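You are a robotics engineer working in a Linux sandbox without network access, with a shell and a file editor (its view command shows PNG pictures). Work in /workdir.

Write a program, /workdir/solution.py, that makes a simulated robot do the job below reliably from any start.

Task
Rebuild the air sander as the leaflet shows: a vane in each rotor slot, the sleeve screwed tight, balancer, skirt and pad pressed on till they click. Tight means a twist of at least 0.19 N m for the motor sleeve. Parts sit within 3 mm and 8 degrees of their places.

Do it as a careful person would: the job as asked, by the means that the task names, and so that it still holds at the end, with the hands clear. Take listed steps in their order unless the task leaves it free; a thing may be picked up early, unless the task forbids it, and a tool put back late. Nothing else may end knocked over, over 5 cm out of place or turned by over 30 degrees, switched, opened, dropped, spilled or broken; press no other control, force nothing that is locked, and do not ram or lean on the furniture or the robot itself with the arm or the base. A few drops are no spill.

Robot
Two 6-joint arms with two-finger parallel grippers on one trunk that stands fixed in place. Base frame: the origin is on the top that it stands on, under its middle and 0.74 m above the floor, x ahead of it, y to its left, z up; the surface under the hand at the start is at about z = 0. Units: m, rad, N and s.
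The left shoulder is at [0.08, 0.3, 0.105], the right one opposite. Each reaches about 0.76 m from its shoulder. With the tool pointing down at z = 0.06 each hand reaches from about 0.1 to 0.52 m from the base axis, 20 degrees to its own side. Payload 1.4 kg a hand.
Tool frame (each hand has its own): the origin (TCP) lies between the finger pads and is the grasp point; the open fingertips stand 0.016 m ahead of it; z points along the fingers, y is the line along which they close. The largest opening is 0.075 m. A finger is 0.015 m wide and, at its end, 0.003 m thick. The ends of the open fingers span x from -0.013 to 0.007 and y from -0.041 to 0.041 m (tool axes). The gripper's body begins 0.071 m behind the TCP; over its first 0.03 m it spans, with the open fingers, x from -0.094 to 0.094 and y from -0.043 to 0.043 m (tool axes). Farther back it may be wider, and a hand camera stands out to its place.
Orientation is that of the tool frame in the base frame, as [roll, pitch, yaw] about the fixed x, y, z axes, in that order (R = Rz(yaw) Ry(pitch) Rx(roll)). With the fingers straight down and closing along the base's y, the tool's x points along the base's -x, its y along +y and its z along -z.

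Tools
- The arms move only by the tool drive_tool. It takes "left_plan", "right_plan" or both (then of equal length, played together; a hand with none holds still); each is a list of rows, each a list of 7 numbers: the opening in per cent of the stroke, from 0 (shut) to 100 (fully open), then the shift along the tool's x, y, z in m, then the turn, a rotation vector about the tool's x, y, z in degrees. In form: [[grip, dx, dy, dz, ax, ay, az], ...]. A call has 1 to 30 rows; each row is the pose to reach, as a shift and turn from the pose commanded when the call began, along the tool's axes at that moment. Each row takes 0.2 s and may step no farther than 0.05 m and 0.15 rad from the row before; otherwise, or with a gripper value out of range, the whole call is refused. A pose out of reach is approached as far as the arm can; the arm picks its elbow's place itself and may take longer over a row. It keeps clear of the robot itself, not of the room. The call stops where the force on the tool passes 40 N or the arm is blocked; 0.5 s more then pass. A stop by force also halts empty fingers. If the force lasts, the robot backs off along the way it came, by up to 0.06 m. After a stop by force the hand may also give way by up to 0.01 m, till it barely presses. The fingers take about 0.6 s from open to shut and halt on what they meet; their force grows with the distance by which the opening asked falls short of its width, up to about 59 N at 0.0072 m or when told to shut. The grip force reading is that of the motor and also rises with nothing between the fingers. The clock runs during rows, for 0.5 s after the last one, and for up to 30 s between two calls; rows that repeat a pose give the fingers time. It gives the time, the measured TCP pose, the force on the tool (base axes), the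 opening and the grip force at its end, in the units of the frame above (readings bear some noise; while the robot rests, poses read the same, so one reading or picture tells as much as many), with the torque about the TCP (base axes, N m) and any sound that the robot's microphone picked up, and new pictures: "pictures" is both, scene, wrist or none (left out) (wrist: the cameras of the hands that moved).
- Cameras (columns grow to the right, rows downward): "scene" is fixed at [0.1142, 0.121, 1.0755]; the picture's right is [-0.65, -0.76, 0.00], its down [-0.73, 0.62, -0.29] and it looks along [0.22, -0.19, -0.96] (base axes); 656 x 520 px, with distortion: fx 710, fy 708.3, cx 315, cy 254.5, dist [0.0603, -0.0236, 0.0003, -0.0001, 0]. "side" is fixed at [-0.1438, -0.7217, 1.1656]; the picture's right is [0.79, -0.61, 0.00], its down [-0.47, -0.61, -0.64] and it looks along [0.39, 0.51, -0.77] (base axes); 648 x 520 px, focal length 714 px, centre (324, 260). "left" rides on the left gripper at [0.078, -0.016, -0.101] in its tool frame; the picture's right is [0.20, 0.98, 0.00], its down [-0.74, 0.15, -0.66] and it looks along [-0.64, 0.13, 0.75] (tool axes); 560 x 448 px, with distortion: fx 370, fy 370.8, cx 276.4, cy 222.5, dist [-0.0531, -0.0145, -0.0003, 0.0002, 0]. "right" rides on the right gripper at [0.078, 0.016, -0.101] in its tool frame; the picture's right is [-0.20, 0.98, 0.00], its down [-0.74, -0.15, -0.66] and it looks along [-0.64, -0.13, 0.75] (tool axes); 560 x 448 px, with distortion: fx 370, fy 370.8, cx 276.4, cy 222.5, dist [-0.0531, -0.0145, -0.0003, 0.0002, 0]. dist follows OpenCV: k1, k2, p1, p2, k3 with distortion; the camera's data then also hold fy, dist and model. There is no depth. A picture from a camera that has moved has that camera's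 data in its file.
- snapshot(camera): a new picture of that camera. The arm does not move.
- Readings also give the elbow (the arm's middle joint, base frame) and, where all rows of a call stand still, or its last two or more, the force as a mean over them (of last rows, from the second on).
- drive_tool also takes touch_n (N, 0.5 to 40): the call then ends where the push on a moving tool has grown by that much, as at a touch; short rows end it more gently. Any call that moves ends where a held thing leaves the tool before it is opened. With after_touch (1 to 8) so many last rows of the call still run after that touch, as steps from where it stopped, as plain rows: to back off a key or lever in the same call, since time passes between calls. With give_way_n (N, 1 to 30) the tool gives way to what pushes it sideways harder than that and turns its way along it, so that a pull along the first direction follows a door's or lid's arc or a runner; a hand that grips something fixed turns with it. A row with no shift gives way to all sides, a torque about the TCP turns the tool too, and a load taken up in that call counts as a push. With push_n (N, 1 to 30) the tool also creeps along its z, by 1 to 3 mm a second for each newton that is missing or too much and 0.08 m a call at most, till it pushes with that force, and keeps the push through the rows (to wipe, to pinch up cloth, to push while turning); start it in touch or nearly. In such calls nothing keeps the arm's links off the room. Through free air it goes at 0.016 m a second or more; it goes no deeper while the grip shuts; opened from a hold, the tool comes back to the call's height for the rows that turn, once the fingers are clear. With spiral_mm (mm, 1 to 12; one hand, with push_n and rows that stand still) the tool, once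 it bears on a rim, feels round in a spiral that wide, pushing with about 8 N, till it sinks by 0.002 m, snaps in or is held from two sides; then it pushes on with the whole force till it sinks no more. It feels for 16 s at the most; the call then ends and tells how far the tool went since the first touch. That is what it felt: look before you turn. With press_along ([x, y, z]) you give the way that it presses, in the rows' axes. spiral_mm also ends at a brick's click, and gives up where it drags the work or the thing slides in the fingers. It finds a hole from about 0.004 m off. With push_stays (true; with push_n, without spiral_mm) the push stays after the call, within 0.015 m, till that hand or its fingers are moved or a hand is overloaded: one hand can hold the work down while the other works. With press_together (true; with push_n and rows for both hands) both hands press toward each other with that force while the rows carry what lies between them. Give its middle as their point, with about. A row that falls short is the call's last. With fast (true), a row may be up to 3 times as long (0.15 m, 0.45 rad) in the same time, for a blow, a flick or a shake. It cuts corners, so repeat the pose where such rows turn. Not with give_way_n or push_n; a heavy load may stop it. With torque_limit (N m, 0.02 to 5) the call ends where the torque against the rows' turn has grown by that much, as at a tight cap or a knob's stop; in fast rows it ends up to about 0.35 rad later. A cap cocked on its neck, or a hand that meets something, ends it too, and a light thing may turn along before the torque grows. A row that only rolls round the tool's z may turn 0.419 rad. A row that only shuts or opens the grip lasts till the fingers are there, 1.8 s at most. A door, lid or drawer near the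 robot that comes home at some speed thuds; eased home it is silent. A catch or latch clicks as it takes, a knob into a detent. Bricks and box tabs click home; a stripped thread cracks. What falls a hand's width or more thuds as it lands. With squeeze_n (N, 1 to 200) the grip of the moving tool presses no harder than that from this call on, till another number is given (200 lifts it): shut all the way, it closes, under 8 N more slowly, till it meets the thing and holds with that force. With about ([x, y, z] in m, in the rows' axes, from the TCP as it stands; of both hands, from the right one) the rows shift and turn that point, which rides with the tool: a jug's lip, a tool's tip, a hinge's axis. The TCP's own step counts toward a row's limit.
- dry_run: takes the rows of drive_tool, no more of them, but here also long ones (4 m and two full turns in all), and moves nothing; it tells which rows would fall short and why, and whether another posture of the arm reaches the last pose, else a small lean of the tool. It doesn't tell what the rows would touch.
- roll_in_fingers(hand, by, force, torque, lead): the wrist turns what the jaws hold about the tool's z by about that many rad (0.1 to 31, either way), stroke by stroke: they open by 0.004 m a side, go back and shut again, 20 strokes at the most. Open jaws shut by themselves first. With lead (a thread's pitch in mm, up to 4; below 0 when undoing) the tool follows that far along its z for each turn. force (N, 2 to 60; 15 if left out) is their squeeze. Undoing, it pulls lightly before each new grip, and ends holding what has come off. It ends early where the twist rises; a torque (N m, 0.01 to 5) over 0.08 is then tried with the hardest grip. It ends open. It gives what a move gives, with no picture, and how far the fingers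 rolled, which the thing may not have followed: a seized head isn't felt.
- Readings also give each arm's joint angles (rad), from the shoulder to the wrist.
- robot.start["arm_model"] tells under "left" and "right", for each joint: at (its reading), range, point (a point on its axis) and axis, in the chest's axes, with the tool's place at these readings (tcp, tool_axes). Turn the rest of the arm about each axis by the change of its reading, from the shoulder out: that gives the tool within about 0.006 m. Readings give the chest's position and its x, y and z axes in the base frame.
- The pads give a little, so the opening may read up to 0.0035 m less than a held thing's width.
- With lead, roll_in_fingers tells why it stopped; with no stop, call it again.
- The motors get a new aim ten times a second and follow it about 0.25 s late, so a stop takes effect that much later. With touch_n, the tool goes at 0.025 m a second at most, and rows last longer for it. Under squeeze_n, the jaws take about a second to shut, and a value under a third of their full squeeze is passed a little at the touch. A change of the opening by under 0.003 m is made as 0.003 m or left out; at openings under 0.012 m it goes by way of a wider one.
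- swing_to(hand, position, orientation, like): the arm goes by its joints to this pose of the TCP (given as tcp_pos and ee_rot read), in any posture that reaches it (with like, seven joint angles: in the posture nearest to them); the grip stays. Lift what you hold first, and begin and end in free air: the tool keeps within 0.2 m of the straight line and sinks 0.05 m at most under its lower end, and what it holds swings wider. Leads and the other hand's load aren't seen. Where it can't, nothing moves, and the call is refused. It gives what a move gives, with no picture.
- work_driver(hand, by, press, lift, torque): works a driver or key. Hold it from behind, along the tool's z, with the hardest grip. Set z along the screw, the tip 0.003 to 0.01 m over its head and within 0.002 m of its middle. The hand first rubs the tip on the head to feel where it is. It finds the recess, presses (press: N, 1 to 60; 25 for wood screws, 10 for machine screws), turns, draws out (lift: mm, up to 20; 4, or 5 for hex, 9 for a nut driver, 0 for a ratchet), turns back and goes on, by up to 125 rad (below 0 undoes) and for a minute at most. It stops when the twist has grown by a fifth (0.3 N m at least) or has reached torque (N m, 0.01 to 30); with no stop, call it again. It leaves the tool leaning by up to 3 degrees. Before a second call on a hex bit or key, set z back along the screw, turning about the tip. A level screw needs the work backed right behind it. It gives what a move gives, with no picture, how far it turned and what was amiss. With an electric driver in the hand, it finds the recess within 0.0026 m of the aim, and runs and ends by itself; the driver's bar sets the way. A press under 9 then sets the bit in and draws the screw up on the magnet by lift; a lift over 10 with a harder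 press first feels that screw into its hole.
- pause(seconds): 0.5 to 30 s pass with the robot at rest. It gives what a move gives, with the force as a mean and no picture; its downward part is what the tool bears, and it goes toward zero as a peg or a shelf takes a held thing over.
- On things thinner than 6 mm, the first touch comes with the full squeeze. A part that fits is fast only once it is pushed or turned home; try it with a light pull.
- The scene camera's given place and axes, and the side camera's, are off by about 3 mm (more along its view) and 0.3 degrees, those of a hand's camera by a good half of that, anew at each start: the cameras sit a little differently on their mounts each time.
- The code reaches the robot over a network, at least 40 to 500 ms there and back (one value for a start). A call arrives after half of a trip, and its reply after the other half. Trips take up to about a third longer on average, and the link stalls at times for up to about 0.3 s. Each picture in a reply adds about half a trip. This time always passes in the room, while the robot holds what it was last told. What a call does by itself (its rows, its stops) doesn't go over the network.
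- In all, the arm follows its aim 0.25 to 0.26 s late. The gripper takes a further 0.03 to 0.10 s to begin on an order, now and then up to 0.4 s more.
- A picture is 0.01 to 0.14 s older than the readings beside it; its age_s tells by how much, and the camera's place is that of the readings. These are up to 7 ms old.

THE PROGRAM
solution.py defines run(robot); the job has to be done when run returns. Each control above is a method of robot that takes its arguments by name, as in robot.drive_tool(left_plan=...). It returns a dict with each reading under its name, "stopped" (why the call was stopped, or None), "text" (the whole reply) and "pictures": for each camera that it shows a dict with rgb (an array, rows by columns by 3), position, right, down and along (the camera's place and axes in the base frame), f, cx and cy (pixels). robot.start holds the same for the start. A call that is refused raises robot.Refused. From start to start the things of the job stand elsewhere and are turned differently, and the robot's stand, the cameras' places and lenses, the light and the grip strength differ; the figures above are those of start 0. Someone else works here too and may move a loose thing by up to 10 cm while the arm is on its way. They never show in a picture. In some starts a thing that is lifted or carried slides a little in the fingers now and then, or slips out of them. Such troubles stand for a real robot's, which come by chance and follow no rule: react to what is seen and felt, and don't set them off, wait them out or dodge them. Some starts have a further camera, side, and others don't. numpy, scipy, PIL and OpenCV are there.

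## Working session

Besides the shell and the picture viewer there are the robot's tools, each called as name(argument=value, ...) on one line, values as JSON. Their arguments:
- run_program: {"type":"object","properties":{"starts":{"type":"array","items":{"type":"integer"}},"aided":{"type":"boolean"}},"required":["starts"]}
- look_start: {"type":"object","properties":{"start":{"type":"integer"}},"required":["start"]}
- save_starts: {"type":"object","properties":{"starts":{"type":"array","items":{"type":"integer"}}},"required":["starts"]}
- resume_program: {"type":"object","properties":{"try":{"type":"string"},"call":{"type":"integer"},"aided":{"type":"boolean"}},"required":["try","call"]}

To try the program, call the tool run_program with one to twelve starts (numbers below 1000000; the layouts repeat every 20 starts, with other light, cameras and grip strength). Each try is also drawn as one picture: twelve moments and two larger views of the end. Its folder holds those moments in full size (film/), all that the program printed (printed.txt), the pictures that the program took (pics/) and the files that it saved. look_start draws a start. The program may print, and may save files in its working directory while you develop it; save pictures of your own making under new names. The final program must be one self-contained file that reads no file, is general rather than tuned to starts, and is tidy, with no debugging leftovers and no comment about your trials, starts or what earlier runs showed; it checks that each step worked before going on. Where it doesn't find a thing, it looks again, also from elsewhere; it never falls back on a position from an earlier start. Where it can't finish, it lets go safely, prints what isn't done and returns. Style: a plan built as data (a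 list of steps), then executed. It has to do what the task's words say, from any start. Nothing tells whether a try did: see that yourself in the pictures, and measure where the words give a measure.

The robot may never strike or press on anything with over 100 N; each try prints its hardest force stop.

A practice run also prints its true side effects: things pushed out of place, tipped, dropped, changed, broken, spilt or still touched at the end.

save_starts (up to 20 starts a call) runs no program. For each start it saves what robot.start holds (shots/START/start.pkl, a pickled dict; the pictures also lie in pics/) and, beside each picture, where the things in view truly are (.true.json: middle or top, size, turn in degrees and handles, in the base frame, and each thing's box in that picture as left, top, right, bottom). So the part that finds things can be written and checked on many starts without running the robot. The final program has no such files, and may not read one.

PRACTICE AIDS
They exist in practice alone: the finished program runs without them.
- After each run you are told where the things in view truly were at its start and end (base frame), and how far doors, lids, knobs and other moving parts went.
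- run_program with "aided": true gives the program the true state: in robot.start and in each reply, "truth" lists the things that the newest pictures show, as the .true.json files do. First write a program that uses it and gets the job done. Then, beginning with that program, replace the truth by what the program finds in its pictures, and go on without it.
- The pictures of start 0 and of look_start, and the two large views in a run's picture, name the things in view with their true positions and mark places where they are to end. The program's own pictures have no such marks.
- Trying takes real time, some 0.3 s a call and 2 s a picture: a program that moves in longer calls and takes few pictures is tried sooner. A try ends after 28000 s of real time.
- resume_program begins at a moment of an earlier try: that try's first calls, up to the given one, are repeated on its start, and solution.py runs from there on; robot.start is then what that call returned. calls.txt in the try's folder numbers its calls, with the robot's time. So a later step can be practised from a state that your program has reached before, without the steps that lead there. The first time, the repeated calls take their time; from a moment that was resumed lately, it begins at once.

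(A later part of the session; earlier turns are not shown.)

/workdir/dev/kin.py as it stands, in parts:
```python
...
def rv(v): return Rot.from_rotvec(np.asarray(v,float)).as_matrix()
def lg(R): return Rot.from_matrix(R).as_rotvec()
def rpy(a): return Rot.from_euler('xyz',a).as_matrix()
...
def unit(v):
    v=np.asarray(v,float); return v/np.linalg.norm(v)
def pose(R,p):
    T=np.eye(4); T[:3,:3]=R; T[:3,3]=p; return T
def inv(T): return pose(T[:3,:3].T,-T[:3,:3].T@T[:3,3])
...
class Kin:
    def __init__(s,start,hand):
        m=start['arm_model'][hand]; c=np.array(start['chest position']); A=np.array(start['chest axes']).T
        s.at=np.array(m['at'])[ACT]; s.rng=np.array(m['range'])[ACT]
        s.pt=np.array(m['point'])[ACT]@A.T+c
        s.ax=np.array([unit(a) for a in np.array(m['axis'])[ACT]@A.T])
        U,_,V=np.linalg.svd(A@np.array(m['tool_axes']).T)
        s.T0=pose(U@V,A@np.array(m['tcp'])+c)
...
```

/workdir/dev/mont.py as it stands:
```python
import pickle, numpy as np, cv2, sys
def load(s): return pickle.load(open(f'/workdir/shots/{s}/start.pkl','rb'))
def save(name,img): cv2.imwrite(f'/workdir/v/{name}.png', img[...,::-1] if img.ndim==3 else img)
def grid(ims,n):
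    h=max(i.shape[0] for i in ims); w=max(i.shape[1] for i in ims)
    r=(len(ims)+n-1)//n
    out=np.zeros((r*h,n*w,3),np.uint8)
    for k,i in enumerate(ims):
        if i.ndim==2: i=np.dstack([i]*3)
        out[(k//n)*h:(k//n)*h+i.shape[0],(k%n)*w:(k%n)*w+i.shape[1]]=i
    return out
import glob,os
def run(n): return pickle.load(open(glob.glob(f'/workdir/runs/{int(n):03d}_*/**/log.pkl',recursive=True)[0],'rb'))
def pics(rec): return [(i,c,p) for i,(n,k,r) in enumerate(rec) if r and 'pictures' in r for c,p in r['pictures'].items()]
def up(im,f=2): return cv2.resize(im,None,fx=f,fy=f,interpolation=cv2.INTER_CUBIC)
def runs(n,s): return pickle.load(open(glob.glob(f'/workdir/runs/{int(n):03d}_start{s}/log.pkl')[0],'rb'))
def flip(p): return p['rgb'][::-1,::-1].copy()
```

View /workdir/v/a.png

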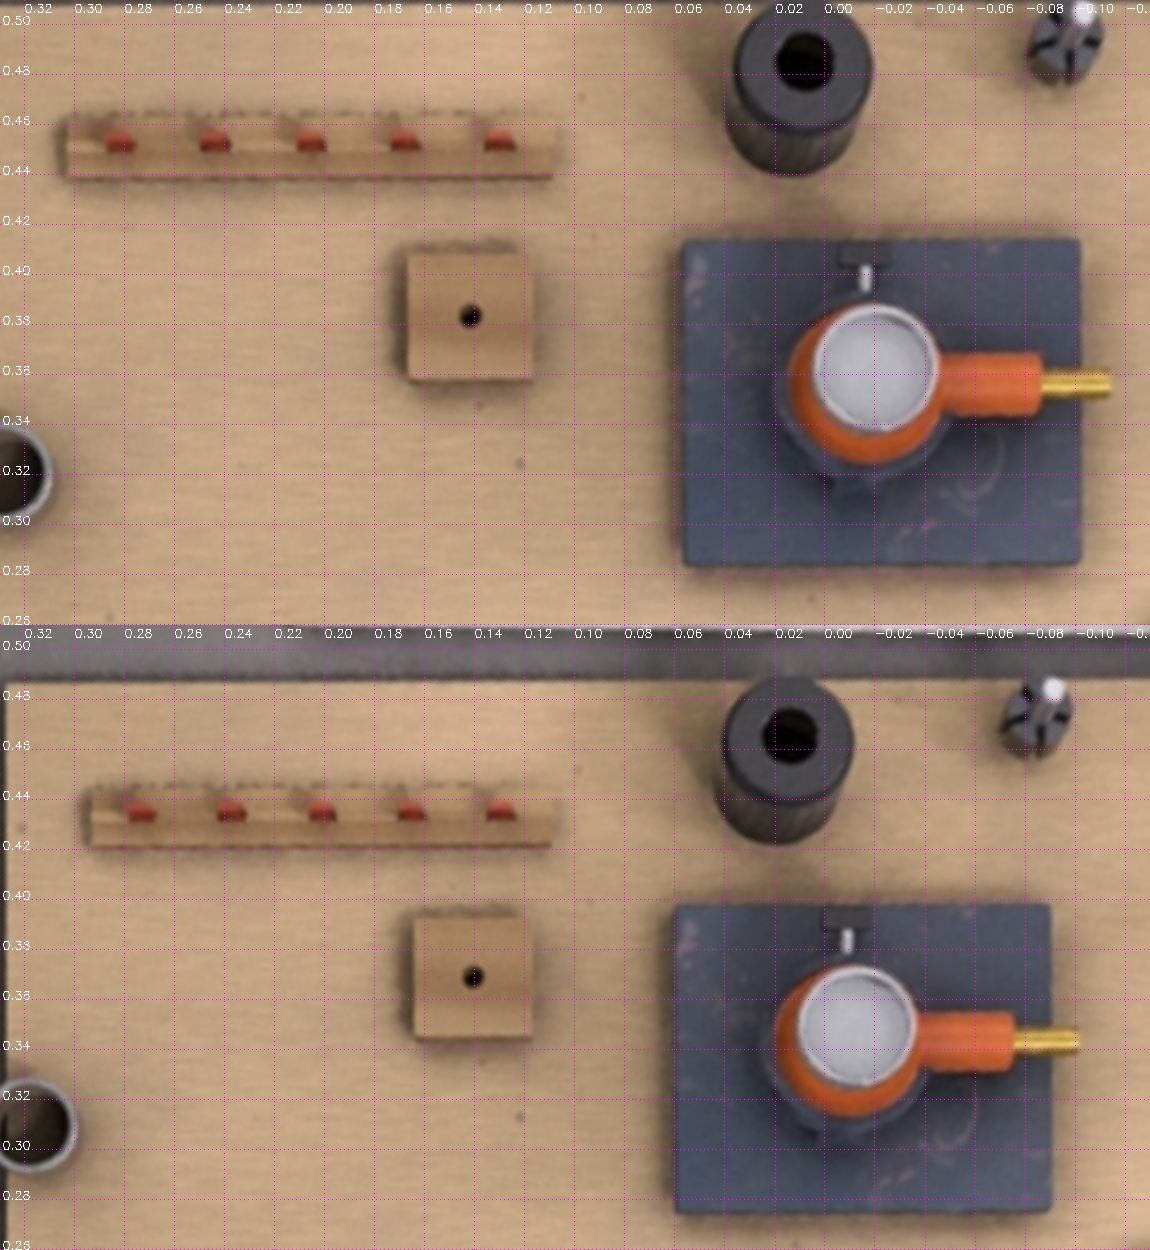

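```bash
cd /workdir/dev; cat > vis.py <<'E'
import cv2
from scipy.spatial import ConvexHull
MM = 0.001


def apply(T, points):
    return np.asarray(points) @ T[:3, :3].T + T[:3, 3]


def shift(x=0.0, y=0.0, z=0.0):
    return pose(np.eye(3), [x, y, z])


class Lathe:
    """A turned solid. The profile runs anticlockwise through (radius, height, mark) in mm."""

    def __init__(self, profile, place=np.eye(4), step=2.5, walls=True):
        self.place = place
        self.rz = np.array([p[:2] for p in profile], float) * MM
        self.marks = [p[2] if len(p) > 2 else "o" for p in profile]
        self.run = np.roll(self.rz, -1, 0) - self.rz
        self.length = np.linalg.norm(self.run, axis=1)
        self.normal = np.c_[self.run[:, 1], -self.run[:, 0]] / self.length[:, None]
        self.real = self.rz[:, 0] + np.roll(self.rz[:, 0], -1) > 0
        self.middle = apply(place, [0, 0, (self.rz[:, 1].max() + self.rz[:, 1].min()) / 2])
        self.reach = np.hypot(self.rz[:, 0].max(), np.ptp(self.rz[:, 1]) / 2)
        ring, angle, wall, share = [], [], [], []
        for i, mark in enumerate(self.marks):
            if mark != "-" and self.rz[i, 0] > 0:
                n = int(np.clip(round(6.28 * self.rz[i, 0] / MM / step / 8), 3, 9)) * 8
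                ring += [i] * n
                angle += list(np.arange(n) * 2 * np.pi / n)
            if walls and self.real[i] and self.normal[i, 0] > 0.2 and self.length[i] > 1.9 * MM and mark != "-":
                n = max(1, round(self.length[i] / MM / step * 1.5))
                wall += [i] * n
                share += list((np.arange(n) + 0.5) / n)
        self.ring, self.angle = np.array(ring, int), np.array(angle)
        self.wall, self.share = np.array(wall * 2, int), np.array(share * 2)
        self.side = np.repeat([1.0, -1.0], len(wall))
        self.crease = np.array([self.marks[i] == "c" for i in ring], bool)

    def edges(self, eye):
        """Edge points as seen from the eye: place, tangent, outward normal (0 on a crease), whether they show."""
        e = apply(inv(self.place), eye)
        c, s = np.cos(self.angle), np.sin(self.angle)
        r, z = self.rz[self.ring].T
        p = np.c_[r * c, r * s, z]
        faces = [np.c_[n[:, 0] * c, n[:, 0] * s, n[:, 1]] for n in (self.normal[self.ring - 1], self.normal[self.ring])]
        a, b = [((e - p) * f).sum(1) > 0 for f in faces]
        shows = (a != b) | (a & b & self.crease)
        t, out = np.c_[-s, c, 0 * c], (faces[0] + faces[1]) * (a != b)[:, None]
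        r, z = (self.rz[self.wall] + self.run[self.wall] * self.share[:, None]).T
        nr, nz = self.normal[self.wall].T
        cosine = (r - nz * (e[2] - z) / nr) / max(np.hypot(e[0], e[1]), 1e-6)
        angle = np.arctan2(e[1], e[0]) + self.side * np.arccos(np.clip(cosine, -1, 1))
        c, s = np.cos(angle), np.sin(angle)
        R = self.place[:3, :3]
        return (apply(self.place, np.r_[p, np.c_[r * c, r * s, z]]), np.r_[t, np.c_[-nz * c, -nz * s, nr]] @ R.T,
                np.r_[out, np.c_[nr * c, nr * s, nz]] @ R.T, np.r_[shows, np.abs(cosine) < 1])

    def hides(self, points, eye):
        back = inv(self.place)
        p, e = apply(back, points), apply(back, eye)
        d = e - p
        d /= np.linalg.norm(d, axis=1)[:, None]
        (nr, nz), start, run = self.normal[self.real].T, self.rz[self.real], self.run[self.real]
        h = nr * start[:, 0] + nz * start[:, 1] - nz * p[:, 2:]
        g = -nz * d[:, 2:]
        a = nr ** 2 * (d[:, :2] ** 2).sum(1)[:, None] - g * g
        b = nr ** 2 * (d[:, :2] * p[:, :2]).sum(1)[:, None] - g * h
        disc = b * b - a * (nr ** 2 * (p[:, :2] ** 2).sum(1)[:, None] - h * h)
        hit = np.zeros(len(p), bool)
        for sign in (1, -1):
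            s = (-b + sign * np.sqrt(np.maximum(disc, 0))) / np.where(np.abs(a) < 1e-12, 1e-12, a)
            r = np.hypot(p[:, :1] + s * d[:, :1], p[:, 1:2] + s * d[:, 1:2]) - start[:, 0]
            z = p[:, 2:] + s * d[:, 2:] - start[:, 1]
            along = (r * run[:, 0] + z * run[:, 1]) / (run ** 2).sum(1)
            hit |= ((disc > -1e-14) & (s > 0.8 * MM) & (along >= 0) & (along <= 1) & (np.abs(r * nr + z * nz) < 1e-5)).any(1)
        return hit


class Block:
    """A convex solid with the given corners (mm). Edges are sampled every step mm; none where step is 0."""

    def __init__(self, corners, step=4.0, creases=False, margin=0.0, use=None):
        v = np.array(corners, float) * MM
        hull = ConvexHull(v)
        self.planes, self.margin, self.creases = hull.equations, margin * MM, creases
        self.middle = (v.max(0) + v.min(0)) / 2
        self.reach = np.linalg.norm(v - self.middle, axis=1).max() + self.margin
        rows = []
        for i, (face, others) in enumerate(zip(hull.simplices, hull.neighbors)):
            for k, j in enumerate(others):
                a, b = v[np.sort(np.delete(face, k))]
                if step and i < j and self.planes[i, :3] @ self.planes[j, :3] < 0.99 and (use is None or use(a, b)):
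                    n = max(1, int(np.linalg.norm(b - a) / MM / step))
                    rows += [np.r_[a + (b - a) * (m + 1) / (n + 1), unit(b - a), self.planes[i, :3], self.planes[j, :3]] for m in range(n)]
        self.rows = np.array(rows).reshape(-1, 4, 3)

    def edges(self, eye):
        p, t, f, g = self.rows.transpose(1, 0, 2)
        a, b = ((eye - p) * f).sum(1) > 0, ((eye - p) * g).sum(1) > 0
        return p, t, (f + g) * (a != b)[:, None], (a != b) | (a & b & self.creases)

    def hides(self, points, eye):
        d = eye - points
        far = np.linalg.norm(d, axis=1)
        rate = d / far[:, None] @ self.planes[:, :3].T
        s = -(points @ self.planes[:, :3].T + self.planes[:, 3] - self.margin) / np.where(np.abs(rate) < 1e-9, 1e-9, rate)
        enter = np.maximum(np.where(rate < 0, s, -9).max(1), 0)
        return np.minimum(np.where(rate >= 0, s, 9).min(1), far) - enter > 0.3 * MM


def box(x0, x1, y0, y1, z0, z1, **options):
    return Block([(x, y, z) for x in (x0, x1) for y in (y0, y1) for z in (z0, z1)], **options)


def hidden(points, eye, things):
    """Which points the things, a list of (solids, pose), hide from the eye."""
    out = np.zeros(len(points), bool)
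    for solids, T in things:
        back = inv(T)
        p, e = apply(back, points), apply(back, eye)
        d = (p - e) / np.linalg.norm(p - e, axis=1)[:, None]
        for solid in solids:
            to = solid.middle - e
            near = ~out & (to @ to - (d @ to) ** 2 < solid.reach ** 2)
            if near.any():
                out[near] = solid.hides(p[near], e)
    return out


class View:
    """A picture with its camera's lens and pose."""

    def __init__(self, picture):
        self.rgb = picture["rgb"]
        self.smooth = cv2.GaussianBlur(self.rgb.astype(np.float32), (0, 0), 0.7)
        u, _, v = np.linalg.svd(np.c_[picture["right"], picture["down"], picture["along"]])
        self.read = pose(u @ v, picture["position"])
        self.T = self.read.copy()
        self.f = np.array([picture["f"], picture.get("fy", picture["f"])])
        self.c = np.array([picture["cx"], picture["cy"]])
        self.dist = np.array(picture.get("dist", np.zeros(5)), float)
        self.own = []

    @property
    def eye(self):
        return self.T[:3, 3]

    def project(self, points):
        X = (np.asarray(points) - self.eye) @ self.T[:3, :3]
        xy = X[..., :2] / np.maximum(X[..., 2:], 1e-3)
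        x, y = xy[..., 0], xy[..., 1]
        k1, k2, p1, p2, k3 = self.dist
        r2 = np.minimum(x * x + y * y, 1.5)
        bend = np.stack([2 * p1 * x * y + p2 * (r2 + 2 * x * x), p1 * (r2 + 2 * y * y) + 2 * p2 * x * y], -1)
        return (xy * (1 + r2 * (k1 + r2 * (k2 + r2 * k3)))[..., None] + bend) * self.f + self.c

    def inside(self, uv, border=3):
        h, w = self.rgb.shape[:2]
        return (uv[..., 0] > border) & (uv[..., 0] < w - 1 - border) & (uv[..., 1] > border) & (uv[..., 1] < h - 1 - border)

    def rays(self, uv):
        K = np.array([[self.f[0], 0, self.c[0]], [0, self.f[1], self.c[1]], [0, 0, 1]])
        xy = cv2.undistortPoints(np.array(uv, float).reshape(-1, 1, 2), K, self.dist)[:, 0]
        return np.c_[xy, np.ones(len(xy))] @ self.T[:3, :3].T

    def on_level(self, uv, z):
        d = self.rays(uv)
        return self.eye + d * ((z - self.eye[2]) / np.minimum(d[:, 2], -1e-6))[:, None]

    def sample(self, uv, image=None):
        uv = np.asarray(uv, np.float32)
        return cv2.remap(self.smooth if image is None else image, uv[..., 0], uv[..., 1], cv2.INTER_LINEAR, borderMode=cv2.BORDER_REPLICATE)

    def outline(self, solids, T, others=()):
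        """The edge points of a thing that show: place, pixel, normal in the picture, whether on its outline, index."""
        eye = apply(inv(T), self.eye)
        p, t, out, shows = [np.concatenate(a) for a in zip(*[s.edges(eye) for s in solids])]
        p, t, out = apply(T, p), t @ T[:3, :3].T, out @ T[:3, :3].T
        uv = self.project(p)
        index = np.flatnonzero(shows & self.inside(uv) & ((p - self.eye) @ self.T[:3, 2] > 0.03))
        things = [(solids, T)] + list(others) + [(s, self.T @ P) for s, P in self.own]
        index = index[~hidden(p[index], self.eye, things)]
        p, uv = p[index], uv[index]
        along = self.project(p + t[index] * 1e-4) - uv
        normal = np.c_[along[:, 1], -along[:, 0]] / np.maximum(np.linalg.norm(along, axis=1), 1e-9)[:, None]
        outward = ((self.project(p + out[index] * 1e-4) - uv) * normal).sum(1)
        return p, uv, normal * np.where(outward < 0, -1, 1)[:, None], out[index].any(1), index

    def contrast(self, uv, normal, reach):
        """Colour steps across the edges, every half pixel within reach."""
        offsets = np.arange(-reach - 1, reach + 1.1, 0.5)
        line = uv[:, None] + normal[:, None] * offsets[None, :, None]
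        along = np.c_[-normal[:, 1], normal[:, 0]][:, None] * 1.3
        colour = (self.sample(line - along) + self.sample(line) + self.sample(line + along)) / 3
        return offsets[1:-1], np.linalg.norm(colour[:, 2:] - colour[:, :-2], axis=2), colour[:, 1:-1]

    def match(self, uv, normal, spread):
        """For each edge point, the offset to the likeliest edge in the picture and a weight for it."""
        offsets, g, _ = self.contrast(uv, normal, int(2.5 * spread + 1.5))
        left, mid, right = g[:, :-2], g[:, 1:-1], g[:, 2:]
        strength = mid ** 2 / (mid ** 2 + 12.0 ** 2) * (mid + 10) ** 0.25 / 2.7
        score = strength * ((mid >= left) & (mid > right)) * np.exp(-0.5 * (offsets[1:-1] / (1.3 * spread)) ** 2)
        i, k = np.arange(len(uv)), score.argmax(1)
        a, b, c = left[i, k], mid[i, k], right[i, k]
        offset = offsets[1:-1][k] + 0.25 * (a - c) / np.minimum(a - 2 * b + c, -1e-6)
        return np.where(score[i, k] > 0, offset, 0), np.minimum(strength[i, k], 1) * (score[i, k] > 0)

    def slopes(self, p, uv, normal, about):
        """How far each edge point moves across its edge for a shift and for a turn about a point."""
        grad = np.stack([((self.project(p + d) - uv) * normal).sum(1) for d in np.eye(3) * 1e-5], 1) * 1e5
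        return np.c_[grad, np.cross(p - about, grad)]


def moved(T, twist, about):
    R = rv(twist[3:])
    return pose(R, about + twist[:3] - R @ about) @ T


def fit(views, solids, T, others=(), prior=None, about=None, spreads=(4, 3, 2, 1.4, 1, 0.7, 0.7), start=None):
    """Lays a thing's edges on those in the pictures. prior is the covariance of T (shift, turn about a point)."""
    about = T[:3, 3].copy() if about is None else about
    info = np.linalg.inv(np.diag([0.02] * 3 + [0.3] * 3) ** 2 if prior is None else prior)
    origin, T = T, (T if start is None else start)
    support, count, H = 0.0, 0, info
    for spread in spreads:
        D = T @ inv(origin)
        H, b = info.copy(), -info @ np.r_[apply(D, about) - about, lg(D[:3, :3])]
        support, count = 0.0, 0
        for view in views:
            p, uv, normal, _, _ = view.outline(solids, T, others)
            if len(p):
                offset, weight = view.match(uv, normal, spread)
                J = view.slopes(p, uv, normal, about)
                w = weight / (1 + (offset / spread) ** 2) / (1.0 + 0.25 * spread ** 2)
                H, b = H + J.T * w @ J, b + J.T @ (w * offset)
                support += (weight * np.exp(-0.5 * (offset / 0.8) ** 2)).sum()
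                count += len(p)
        T = moved(T, np.linalg.solve(H, b), about)
    return T, support / max(count, 1), count, np.linalg.inv(H)


def slide(view, solids, T, reach, others=()):
    """The shift in the picture (pixels) that lays most of a thing's edges on edges of the picture."""
    _, uv, normal, _, _ = view.outline(solids, T, others)
    keep = np.linspace(0, len(uv) - 1, min(len(uv), 250)).astype(int)
    uv, normal = uv[keep], normal[keep]
    offsets, g, _ = view.contrast(uv, normal, int(reach * 1.42) + 1)
    g = cv2.GaussianBlur(g ** 2 / (g ** 2 + 20.0 ** 2), (0, 0), 3, sigmaY=0.01)
    steps = np.arange(-reach, reach + 0.1, 1.5)
    grid = np.stack(np.meshgrid(steps, steps), -1).reshape(-1, 2)
    k = np.rint((grid @ normal.T - offsets[0]) * 2).astype(int)
    return grid[g[np.arange(len(uv)), k].sum(1).argmax()]
E
cat > dv.py <<'E'
exec(open('/workdir/dev/kin.py').read()); exec(open('/workdir/dev/vis.py').read())
from mont import *
np.set_printoptions(precision=3,suppress=True,linewidth=170)
def draw(view,things,f=2,crop=None,col=None,flipit=True):
    x0,y0,x1,y1=crop if crop is not None else (0,0,view.rgb.shape[1],view.rgb.shape[0])
    im=cv2.resize(view.rgb[y0:y1,x0:x1],None,fx=f,fy=f,interpolation=cv2.INTER_CUBIC)
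    for i,(s,T) in enumerate(things):
        p,uv,n,o,_=view.outline(s,T,[t for j,t in enumerate(things) if j!=i])
        for u,oo in zip(uv,o):
            c=((u-[x0,y0]+.5)*f-.5)*16
            cv2.circle(im,(int(c[0]),int(c[1])),int(16*min(1.6,.6*f)),(0,255,0) if oo else (255,0,255),-1,cv2.LINE_AA,4)
    return im[::-1,::-1].copy() if flipit else im
def around(view,P,half):
    u=view.project(np.array(P)); h,w=view.rgb.shape[:2]
    x=int(np.clip(u[0]-half,0,w-2*half)); y=int(np.clip(u[1]-half,0,h-2*half)); return (x,y,x+2*half,y+2*half)
E
cat > a3.py <<'E'
from dv import *
import time
def station(g):
    ALONG=pose(rv([np.pi/2,0,0]),[0,0,g['hz']*MM])
    return [box(-g['px'],g['px2'],-g['py0'],g['py1'],12,g['pz'],step=4),
      Lathe([(0,g['cz0'],'-'),(g['cr'],g['cz0'],'c'),(g['cr'],79.3),(g['cr']-.7,80),(21.5,80,'-'),(20.5,79,'-'),(20.5,74,'-'),(0,74,'-')]),
      Lathe([(0,30,'-'),(31,45,'-'),(31.5,56,'-'),(29,64,'-'),(24,69,'-'),(0,69,'-')]),
      Lathe([(0,36,'-'),(38,36,'-'),(38,50,'-'),(0,50,'-')]),
      Lathe([(0,20,'-'),(g['hr'],20,'-'),(g['hr'],38),(g['hr'],g['hl']),(0,g['hl'],'-')],ALONG),
      Lathe([(0,g['hl'],'-'),(g['ir'],g['hl']),(g['ir'],g['il']),(0,g['il'],'-')],ALONG),
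      box(-155,165,-365,355,0,12,step=12,use=lambda a,b:a[2]>0 and b[2]>0),
      ]
G=dict(px=65,px2=65,py0=90,py1=70,pz=22,cz0=69,cr=24,hz=56,hr=12,hl=68,ir=6,il=94)
def fingers(view):
    d=view.smooth; return None
if __name__=='__main__':
    rec=runs(5,3); tr={t['name']:t for t in rec[0][2]['truth']}
    c=tr['clamped sander body']['centre']; S=shift(c[0],c[1]+.012,0); st=station(G)
    ims=[]
    P=pics(rec)[4:-1]
    for i in (0,2,3,17,18,20):
        v=View(P[i][2]); t0=time.time()
        s=slide(v,st,S,45); v.T=v.T@pose(rv([s[1]/v.f[0],-s[0]/v.f[0],0]),[0,0,0])
        T,q,n,C=fit([v],st,S,about=v.eye.copy(),prior=np.diag([.015]*3+[.06]*3)**2,spreads=(8,8,6,4,3,2,1.4,1,.7))
        v.T=S@inv(T)@v.T; D=inv(v.read)@v.T
        print(i,s,q,n,1000*(v.T[:3,3]-v.read[:3,3]),np.degrees(lg(v.T[:3,:3]@v.read[:3,:3].T)),time.time()-t0)
        ims.append(draw(v,[(st,S)],1.15))
    save('a',grid(ims,3))
E
python3 a3.py
```

```text
0 [6. 9.] 0.34149354282099237 360 [ 2.533 -0.423  5.873] [0.099 2.537 0.168] 0.09190773963928223
2 [15.   7.5] 0.2818608733310603 342 [-6.901 -1.247 13.74 ] [1.062 2.761 0.257] 0.05402231216430664
3 [13.5 -3. ] 0.2846297403853183 385 [ 3.595  3.148 -4.019] [-1.016  1.972 -1.949] 0.05074954032897949
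17 [ 4.5 -4.5] 0.3405127467538352 292 [ 2.46  -5.223  4.337] [ 0.853  0.33  -0.82 ] 0.046053171157836914
18 [7.5 1.5] 0.35661855674180204 363 [ 1.16  -0.516  8.111] [-1.211  1.507 -1.758] 0.04886770248413086
20 [ 9.  -1.5] 0.27714693142398894 371 [-2.358 -2.586 10.493] [-0.356  0.653 -1.162] 0.04871392250061035
```

View /workdir/v/a.png

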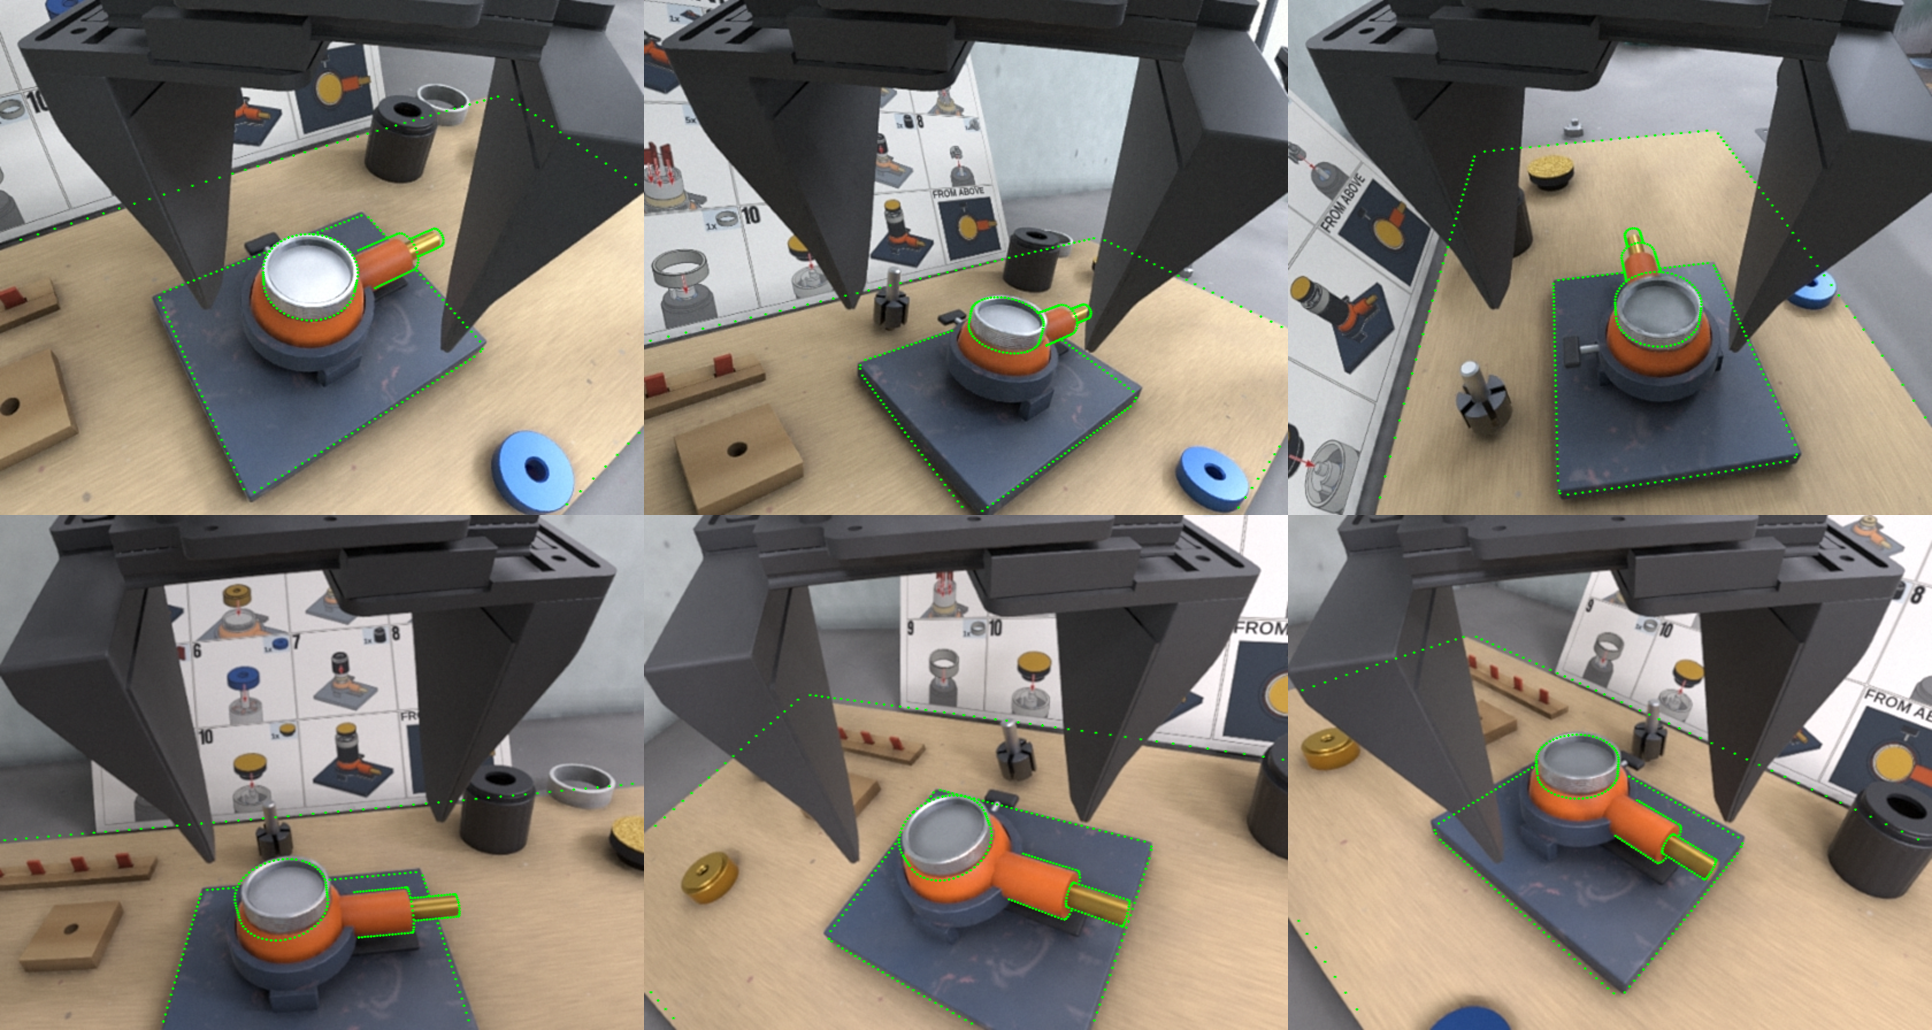

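```bash
cd /workdir/dev; cat > a4.py <<'E'
from dv import *
def gridded(im,f,x0=0,y0=0,step=20):
    im=up((255*(im/255.)**.6).astype(np.uint8),f)
    for x in range(-x0%step,im.shape[1]//f,step):
        im[::6,int((x+.5)*f)]=(255,0,255); cv2.putText(im,str(x+x0),(int(x*f),10),0,.38,(255,255,0))
    for y in range(-y0%step,im.shape[0]//f,step):
        im[int((y+.5)*f),::6]=(255,0,255); cv2.putText(im,str(y+y0),(0,int(y*f)),0,.38,(255,255,0))
    return im
if __name__=='__main__':
    P=pics(run(3)); p=P[4+15][2]
    P4=pics(run(4))
    a=gridded(p['rgb'][130:],3,0,130)
    b=gridded(P4[5][2]['rgb'][130:400,160:430],3,160,130)
    c=gridded(P4[4][2]['rgb'][200:370,170:360][::-1,::-1].copy(),4)
    save('a',grid([a,grid([b,c],2)],1))
    print(P4[5][2]['position'], [r['right_finger_gap'] for n,k,r in run(4)[105:] if 'time' in r])
E
python3 a4.py
```

```text
[ 0.171 -0.006  0.234] [0.0749, 0.0749, 0.0749, 0.0, 0.0, 0.0]
```

View /workdir/v/a.png

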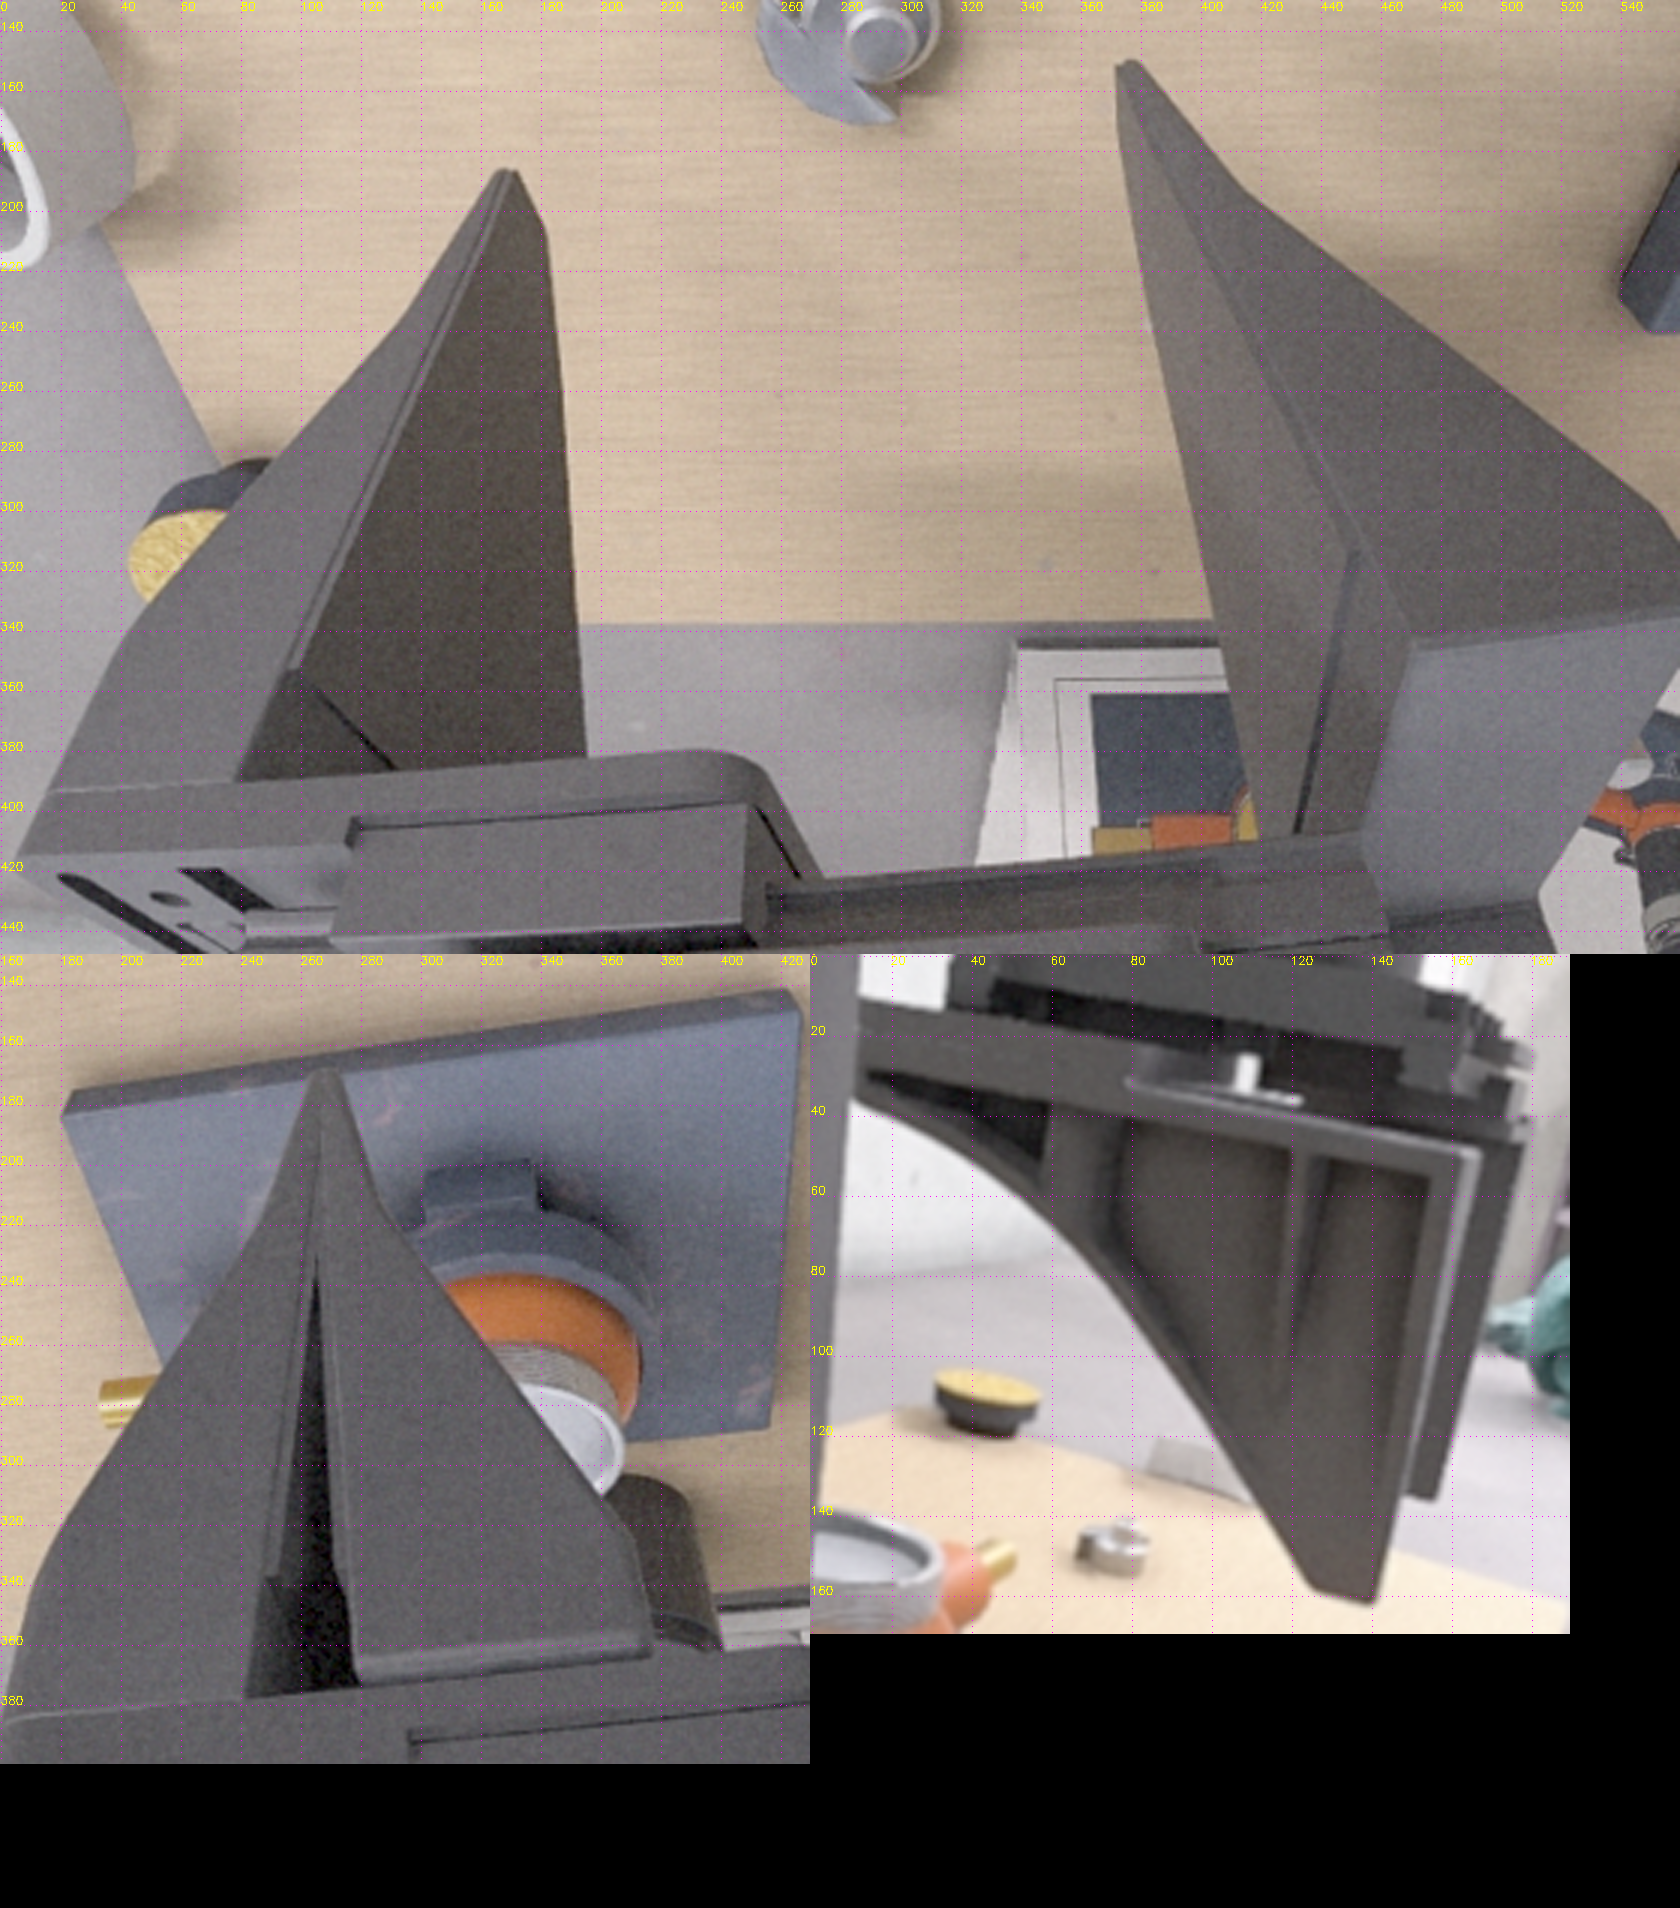

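```bash
cd /workdir/dev; cat > a5.py <<'E'
from dv import *
def meas(r,h): return pose(rpy(r[h+'_ee_rot']),r[h+'_tcp_pos'])
def mount(r,h):
    return inv(meas(r,h))@View(r['pictures'][h]).read
if __name__=='__main__':
  for s in range(0,20,2):
    d=load(s); print(s,*[ (np.round(mount(d,h)[:3,3]*1000,1),np.round(np.degrees(lg(mount(d,h)[:3,:3])),1)) for h in ('left','right')], d['pictures']['left']['dist'][:2],d['pictures']['left']['cx'])
  d=load(0); v=View(d['pictures']['right']); v.T=mount(d,'right')
  for n,a,b in [('tip in',(171.5,187),(371.5,151.5)),('tip out',(165,187),(379,150)),('tip back',(182,209),(372,173)),('knee',(133,238),(415,194)),('shoulder',(42,342),(551,299)),('groove',(99,353),(452,312))]:
    ra,rb=v.rays([a,b]); m=np.array([1,-1,1])
    A=np.c_[ra*m,-rb]; s=np.linalg.lstsq(A,v.eye-v.eye*m,rcond=None)[0]
    print(n,1000*(v.eye+ra*s[0])*m,1000*(v.eye+rb*s[1]))
    print('   on y plane',[1000*(v.eye+r*(y-v.eye[1])/r[1]) for r,y in((ra,-.0375),(rb,.0375))])
  for u,y in [((195,382),-.0375),((419,409),.0375),((80,389),-.0375),((471,346),.0375),((133,385),-.0375)]:
    r=v.rays([u])[0]; print(u,1000*(v.eye+r*(y-v.eye[1])/r[1]))
E
python3 a5.py
```

```text
0 (array([  78.1,  -15. , -101. ]), array([-34.4, -28. ,  74.7])) (array([  76.9,   17.4, -101.6]), array([-29.6, -36.4,  96.9])) [-0.053 -0.015] 276.4
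2 (array([  77.4,  -16.9, -100.8]), array([-34.3, -27.9,  74.7])) (array([  78.4,   15.1, -101.7]), array([-29.4, -36.1,  96.9])) [-0.053 -0.015] 276.4
4 (array([  76.6,  -15.9, -101. ]), array([-34.5, -27.8,  74.6])) (array([  76.5,   15.1, -101.7]), array([-29.5, -36.1,  96.8])) [-0.053 -0.015] 276.4
6 (array([  77.7,  -15. , -101.2]), array([-34.3, -27.9,  74.8])) (array([  76.6,   17.1, -101.3]), array([-29.5, -36.2,  96.9])) [-0.053 -0.015] 276.4
8 (array([  77.3,  -16.9, -100.5]), array([-34.3, -27.8,  74.6])) (array([  77.7,   15.3, -101.4]), array([-29.5, -36.1,  96.7])) [-0.053 -0.015] 276.4
10 (array([  78.2,  -16. , -101.1]), array([-34.5, -27.9,  74.6])) (array([  77.6,   17.3, -101.6]), array([-29.5, -36.2,  96.8])) [-0.053 -0.015] 276.4
12 (array([  77. ,  -15.5, -101.1]), array([-34.3, -27.9,  74.8])) (array([  76.7,   15.5, -101.7]), array([-29.6, -36.2,  96.8])) [-0.053 -0.015] 276.4
14 (array([  77.2,  -16.5, -100.9]), array([-34.3, -28. ,  74.7])) (array([  77.6,   15.2, -101.3]), array([-29.4, -36.3,  96.8])) [-0.053 -0.015] 276.4
16 (array([  78. ,  -15.6, -100.8]), array([-34.3, -28. ,  74.7])) (array([  77. ,   17.1, -101.6]), array([-29.4, -36.2,  96.9])) [-0.053 -0.015] 276.4
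18 (array([  78.1,  -16.8, -101.1]), array([-34.3, -27.9,  74.6])) (array([  78.6,   16. , -101.2]), array([-29.4, -36.2,  96.8])) [-0.053 -0.015] 276.4
tip in [ 8.252 35.689  7.069] [ 8.259 35.689  7.074]
   on y plane [array([  5.909, -37.5  ,  10.775]), array([ 1.464, 37.5  , 17.819])]
tip out [ 8.465 38.239  7.516] [ 8.175 38.242  7.332]
   on y plane [array([  9.375, -37.5  ,   6.067]), array([10.622, 37.5  ,  3.457])]
tip back [-1.918 35.52   6.685] [-0.774 35.576  7.491]
   on y plane [array([ -4.87 , -37.5  ,  10.736]), array([-8.993, 37.5  , 19.023])]
knee [  8.162  43.037 -17.953] [  7.914  43.04  -18.159]
   on y plane [array([ 14.464, -37.5  , -25.614]), array([ 22.821,  37.5  , -36.168])]
shoulder [  3.049  63.412 -49.54 ] [  0.988  63.95  -53.303]
   on y plane [array([ 26.747, -37.5  , -66.221]), array([ 44.134,  37.5  , -80.711])]
groove [  7.742  39.842 -57.529] [  7.827  39.842 -57.396]
   on y plane [array([ 10.574, -37.5  , -59.33 ]), array([ 15.037,  37.5  , -62.002])]
(195, 382) [-43.389 -37.5   -40.784]
(419, 409) [-51.449  37.5   -53.674]
(80, 389) [ 12.292 -37.5   -68.526]
(471, 346) [ 17.51   37.5   -70.405]
(133, 385) [ -6.075 -37.5   -59.078]
```

```bash
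cd /workdir/dev; cat >> dv.py <<'E'
from scipy.spatial import cKDTree
def meas(r,h): return pose(rpy(r[h+'_ee_rot']),r[h+'_tcp_pos'])
def bundle(G,free,groups,build,spreads,gsig=3.0,verbose=True,bias=False):
    """groups: list of dict(T,prior,about,shots=[(view,key,others)]); build(G,key)->solids. Moves T and G."""
    G0=dict(G); n=len(free)
    for g in groups: g.setdefault('T0',g['T'].copy())
    for sp in spreads:
        cache={}
        def mk(key):
            if key not in cache: cache[key]=[build(G,key)]+[build(dict(G,**{k:G[k]+.01}),key) for k in free]
            return cache[key]
        m=n+1
        A=np.eye(m)/gsig**2; b=np.array([(G0[k]-G[k]) for k in free]+[0])/gsig**2; keep=[]; sup=0;cnt=0
        if not bias: A[n,n]=1e9
        for g in groups:
            info=np.linalg.inv(g['prior']); D=g['T']@inv(g['T0']); ab=g['about']
            H=info.copy(); c=-info@np.r_[apply(D,ab)-ab,lg(D[:3,:3])]; B=np.zeros((6,m)); gs=0;gc=0
            for view,key,others in g['shots']:
                S=mk(key); p,uv,nm,o,idx=view.outline(S[0],g['T'],others)
                if len(p)<5: continue
                off,w=view.match(uv,nm,sp); J=view.slopes(p,uv,nm,ab)
                gs+=(w*np.exp(-.5*(off/.8)**2)).sum(); gc+=len(p)
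                w=w/(1+(off/sp)**2)/(1+.25*sp**2)
                eye=apply(inv(g['T']),view.eye); loc=apply(inv(g['T']),p); Jg=np.zeros((len(p),m))
                for j in range(n):
                    q=np.concatenate([s.edges(eye)[0] for s in S[j+1]]); d,k=cKDTree(q).query(loc)
                    Jg[:,j]=np.where(d<1e-4,((view.project(apply(g['T'],q[k]))-uv)*nm).sum(1)/.01,0)
                la=view.sample((uv+nm*(off[:,None]+1.5))[None])[0].mean(1); lb=view.sample((uv+nm*(off[:,None]-1.5))[None])[0].mean(1)
                Jg[:,n]=(la-lb)/(la+lb+1)
                H+=J.T*w@J; c+=J.T@(w*off); B+=J.T*w@Jg; A+=Jg.T*w@Jg; b+=Jg.T@(w*off)
            Hi=np.linalg.inv(H); A-=B.T@Hi@B; b-=B.T@Hi@c; keep.append((Hi,c,B)); g['q']=gs/max(gc,1); g['n']=gc; g['C']=Hi; sup+=gs;cnt+=gc
        x=np.linalg.solve(A,b)
        for k,d in zip(free,x): G[k]+=d
        for g,(Hi,c,B) in zip(groups,keep): g['T']=moved(g['T'],Hi@(c-B@x),g['about'])
        if verbose: print(sp,round(sup/cnt,3),'bias %.2f'%x[n])
    sd=np.sqrt(np.diag(np.linalg.inv(A)))
    print(', '.join(f'{k}={G[k]:.2f}(±{s:.2f})' for k,s in zip(free,sd)))
    return G
E
cat > a6.py <<'E'
from dv import *
def fing(g,gap):
    out=[]; long=lambda a,b: abs(a[2]-b[2])>.005
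    def sec(z,xf,xb,a,b,s): return [(xf,s*(gap/2+a),z),(xf,s*(gap/2+b),z),(xb,s*(gap/2+a),z),(xb,s*(gap/2+a+1),z)]
    for s in (1,-1):
        f=(g['zt']-g['zk'])/(g['zt']-g['zs'])
        tip=sec(g['zt'],g['xf'],g['xb'],g['a0'],g['b0'],s)
        knee=sec(g['zk'],g['xf'],g['xb']+(g['xb2']-g['xb'])*f,g['a0']+(g['a2']-g['a0'])*f,g['b1'],s)
        sh=sec(g['zs'],g['xf'],g['xb2'],g['a2'],g['b2'],s)
        out+=[Block(tip+knee,step=1.5,use=lambda a,b:long(a,b) or min(a[2],b[2])>0),Block(knee+sh,step=2.5,use=long)]
    return out
G=dict(zt=10,zk=-17,zs=-48,xf=7,xb=-3,xb2=-43,a0=-1,b0=1.5,a2=1.5,b1=6,b2=25)
M={'left':pose(rv(np.radians([-34.35,-27.92,74.68])),[.0777,-.016,-.1010]),'right':pose(rv(np.radians([-29.48,-36.2,96.83])),[.0773,.016,-.1015])}
if __name__=='__main__':
    groups=[]
    for s in range(20):
        d=load(s)
        for h in M:
            v=View(d['pictures'][h]); v.T=M[h].copy()
            sh=[(v,74.9,[])]
            if s==0 and h=='right':
                for i in (5,7):
                    v=View(pics(run(4))[i][2]); v.T=M[h].copy(); sh.append((v,0.0,[]))
            groups.append(dict(T=np.eye(4),prior=np.diag([.0017]*3+[.003]*3)**2,about=M[h][:3,3],shots=sh))
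    G=bundle(G,list(G),groups,fing,[8,8,6,6,4,3,2,1.5,1,1,.7,.7],bias=True)
    print(np.round([g['q'] for g in groups],2))
    E=np.array([np.r_[1000*(apply(g['T'],g['about'])-g['about']),np.degrees(lg(g['T'][:3,:3]))] for g in groups]); print(E[:8]); print(E[::2].mean(0),E[1::2].mean(0),E.std(0))
    ims=[draw(v,[(fing(G,k),g['T'])],1.5,(0,130,560,448)) for g in (groups[1],groups[6]) for v,k,_ in g['shots']]
    save('a',grid(ims,2))
E
python3 a6.py
```

```text
8 0.115 bias 1.27
8 0.44 bias 0.06
6 0.718 bias -0.38
6 0.727 bias -0.36
4 0.73 bias -0.46
3 0.735 bias -0.47
2 0.74 bias -0.46
1.5 0.743 bias -0.45
1 0.744 bias -0.42
1 0.744 bias -0.41
0.7 0.745 bias -0.38
0.7 0.744 bias -0.38
zt=11.19(±0.33), zk=-14.85(±0.35), zs=-43.42(±2.18), xf=8.44(±0.29), xb=-4.43(±0.32), xb2=-51.61(±1.89), a0=-1.19(±0.06), b0=1.65(±0.07), a2=1.19(±0.12), b1=6.24(±0.08), b2=18.14(±0.91)
[0.68 0.62 0.74 0.85 0.71 0.83 0.71 0.75 0.58 0.67 0.55 0.75 0.7  0.84 0.75 0.82 0.73 0.83 0.78 0.83 0.75 0.84 0.72 0.82 0.7  0.63 0.78 0.85 0.7  0.79 0.74 0.87 0.71
 0.83 0.63 0.85 0.76 0.84 0.62 0.74]
[[-1.277 -1.675  1.834 -0.046 -0.032  0.065]
 [-0.64  -1.337 -0.963 -0.052 -0.031  0.245]
 [-0.513  0.144 -0.427  0.002 -0.013 -0.005]
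 [ 0.395  1.112 -0.937  0.075 -0.059  0.016]
 [ 0.242 -0.499 -1.819 -0.048 -0.035 -0.002]
 [-1.156  0.514 -4.277  0.091 -0.083 -0.011]
 [ 1.66  -0.435  0.737  0.061  0.05  -0.067]
 [-2.007 -0.276  4.065 -0.029  0.002  0.065]]
[ 0.309 -0.691  0.232  0.03   0.008 -0.017] [-0.447  0.48  -0.107  0.016 -0.011  0.018] [1.358 1.085 1.763 0.059 0.046 0.059]
```

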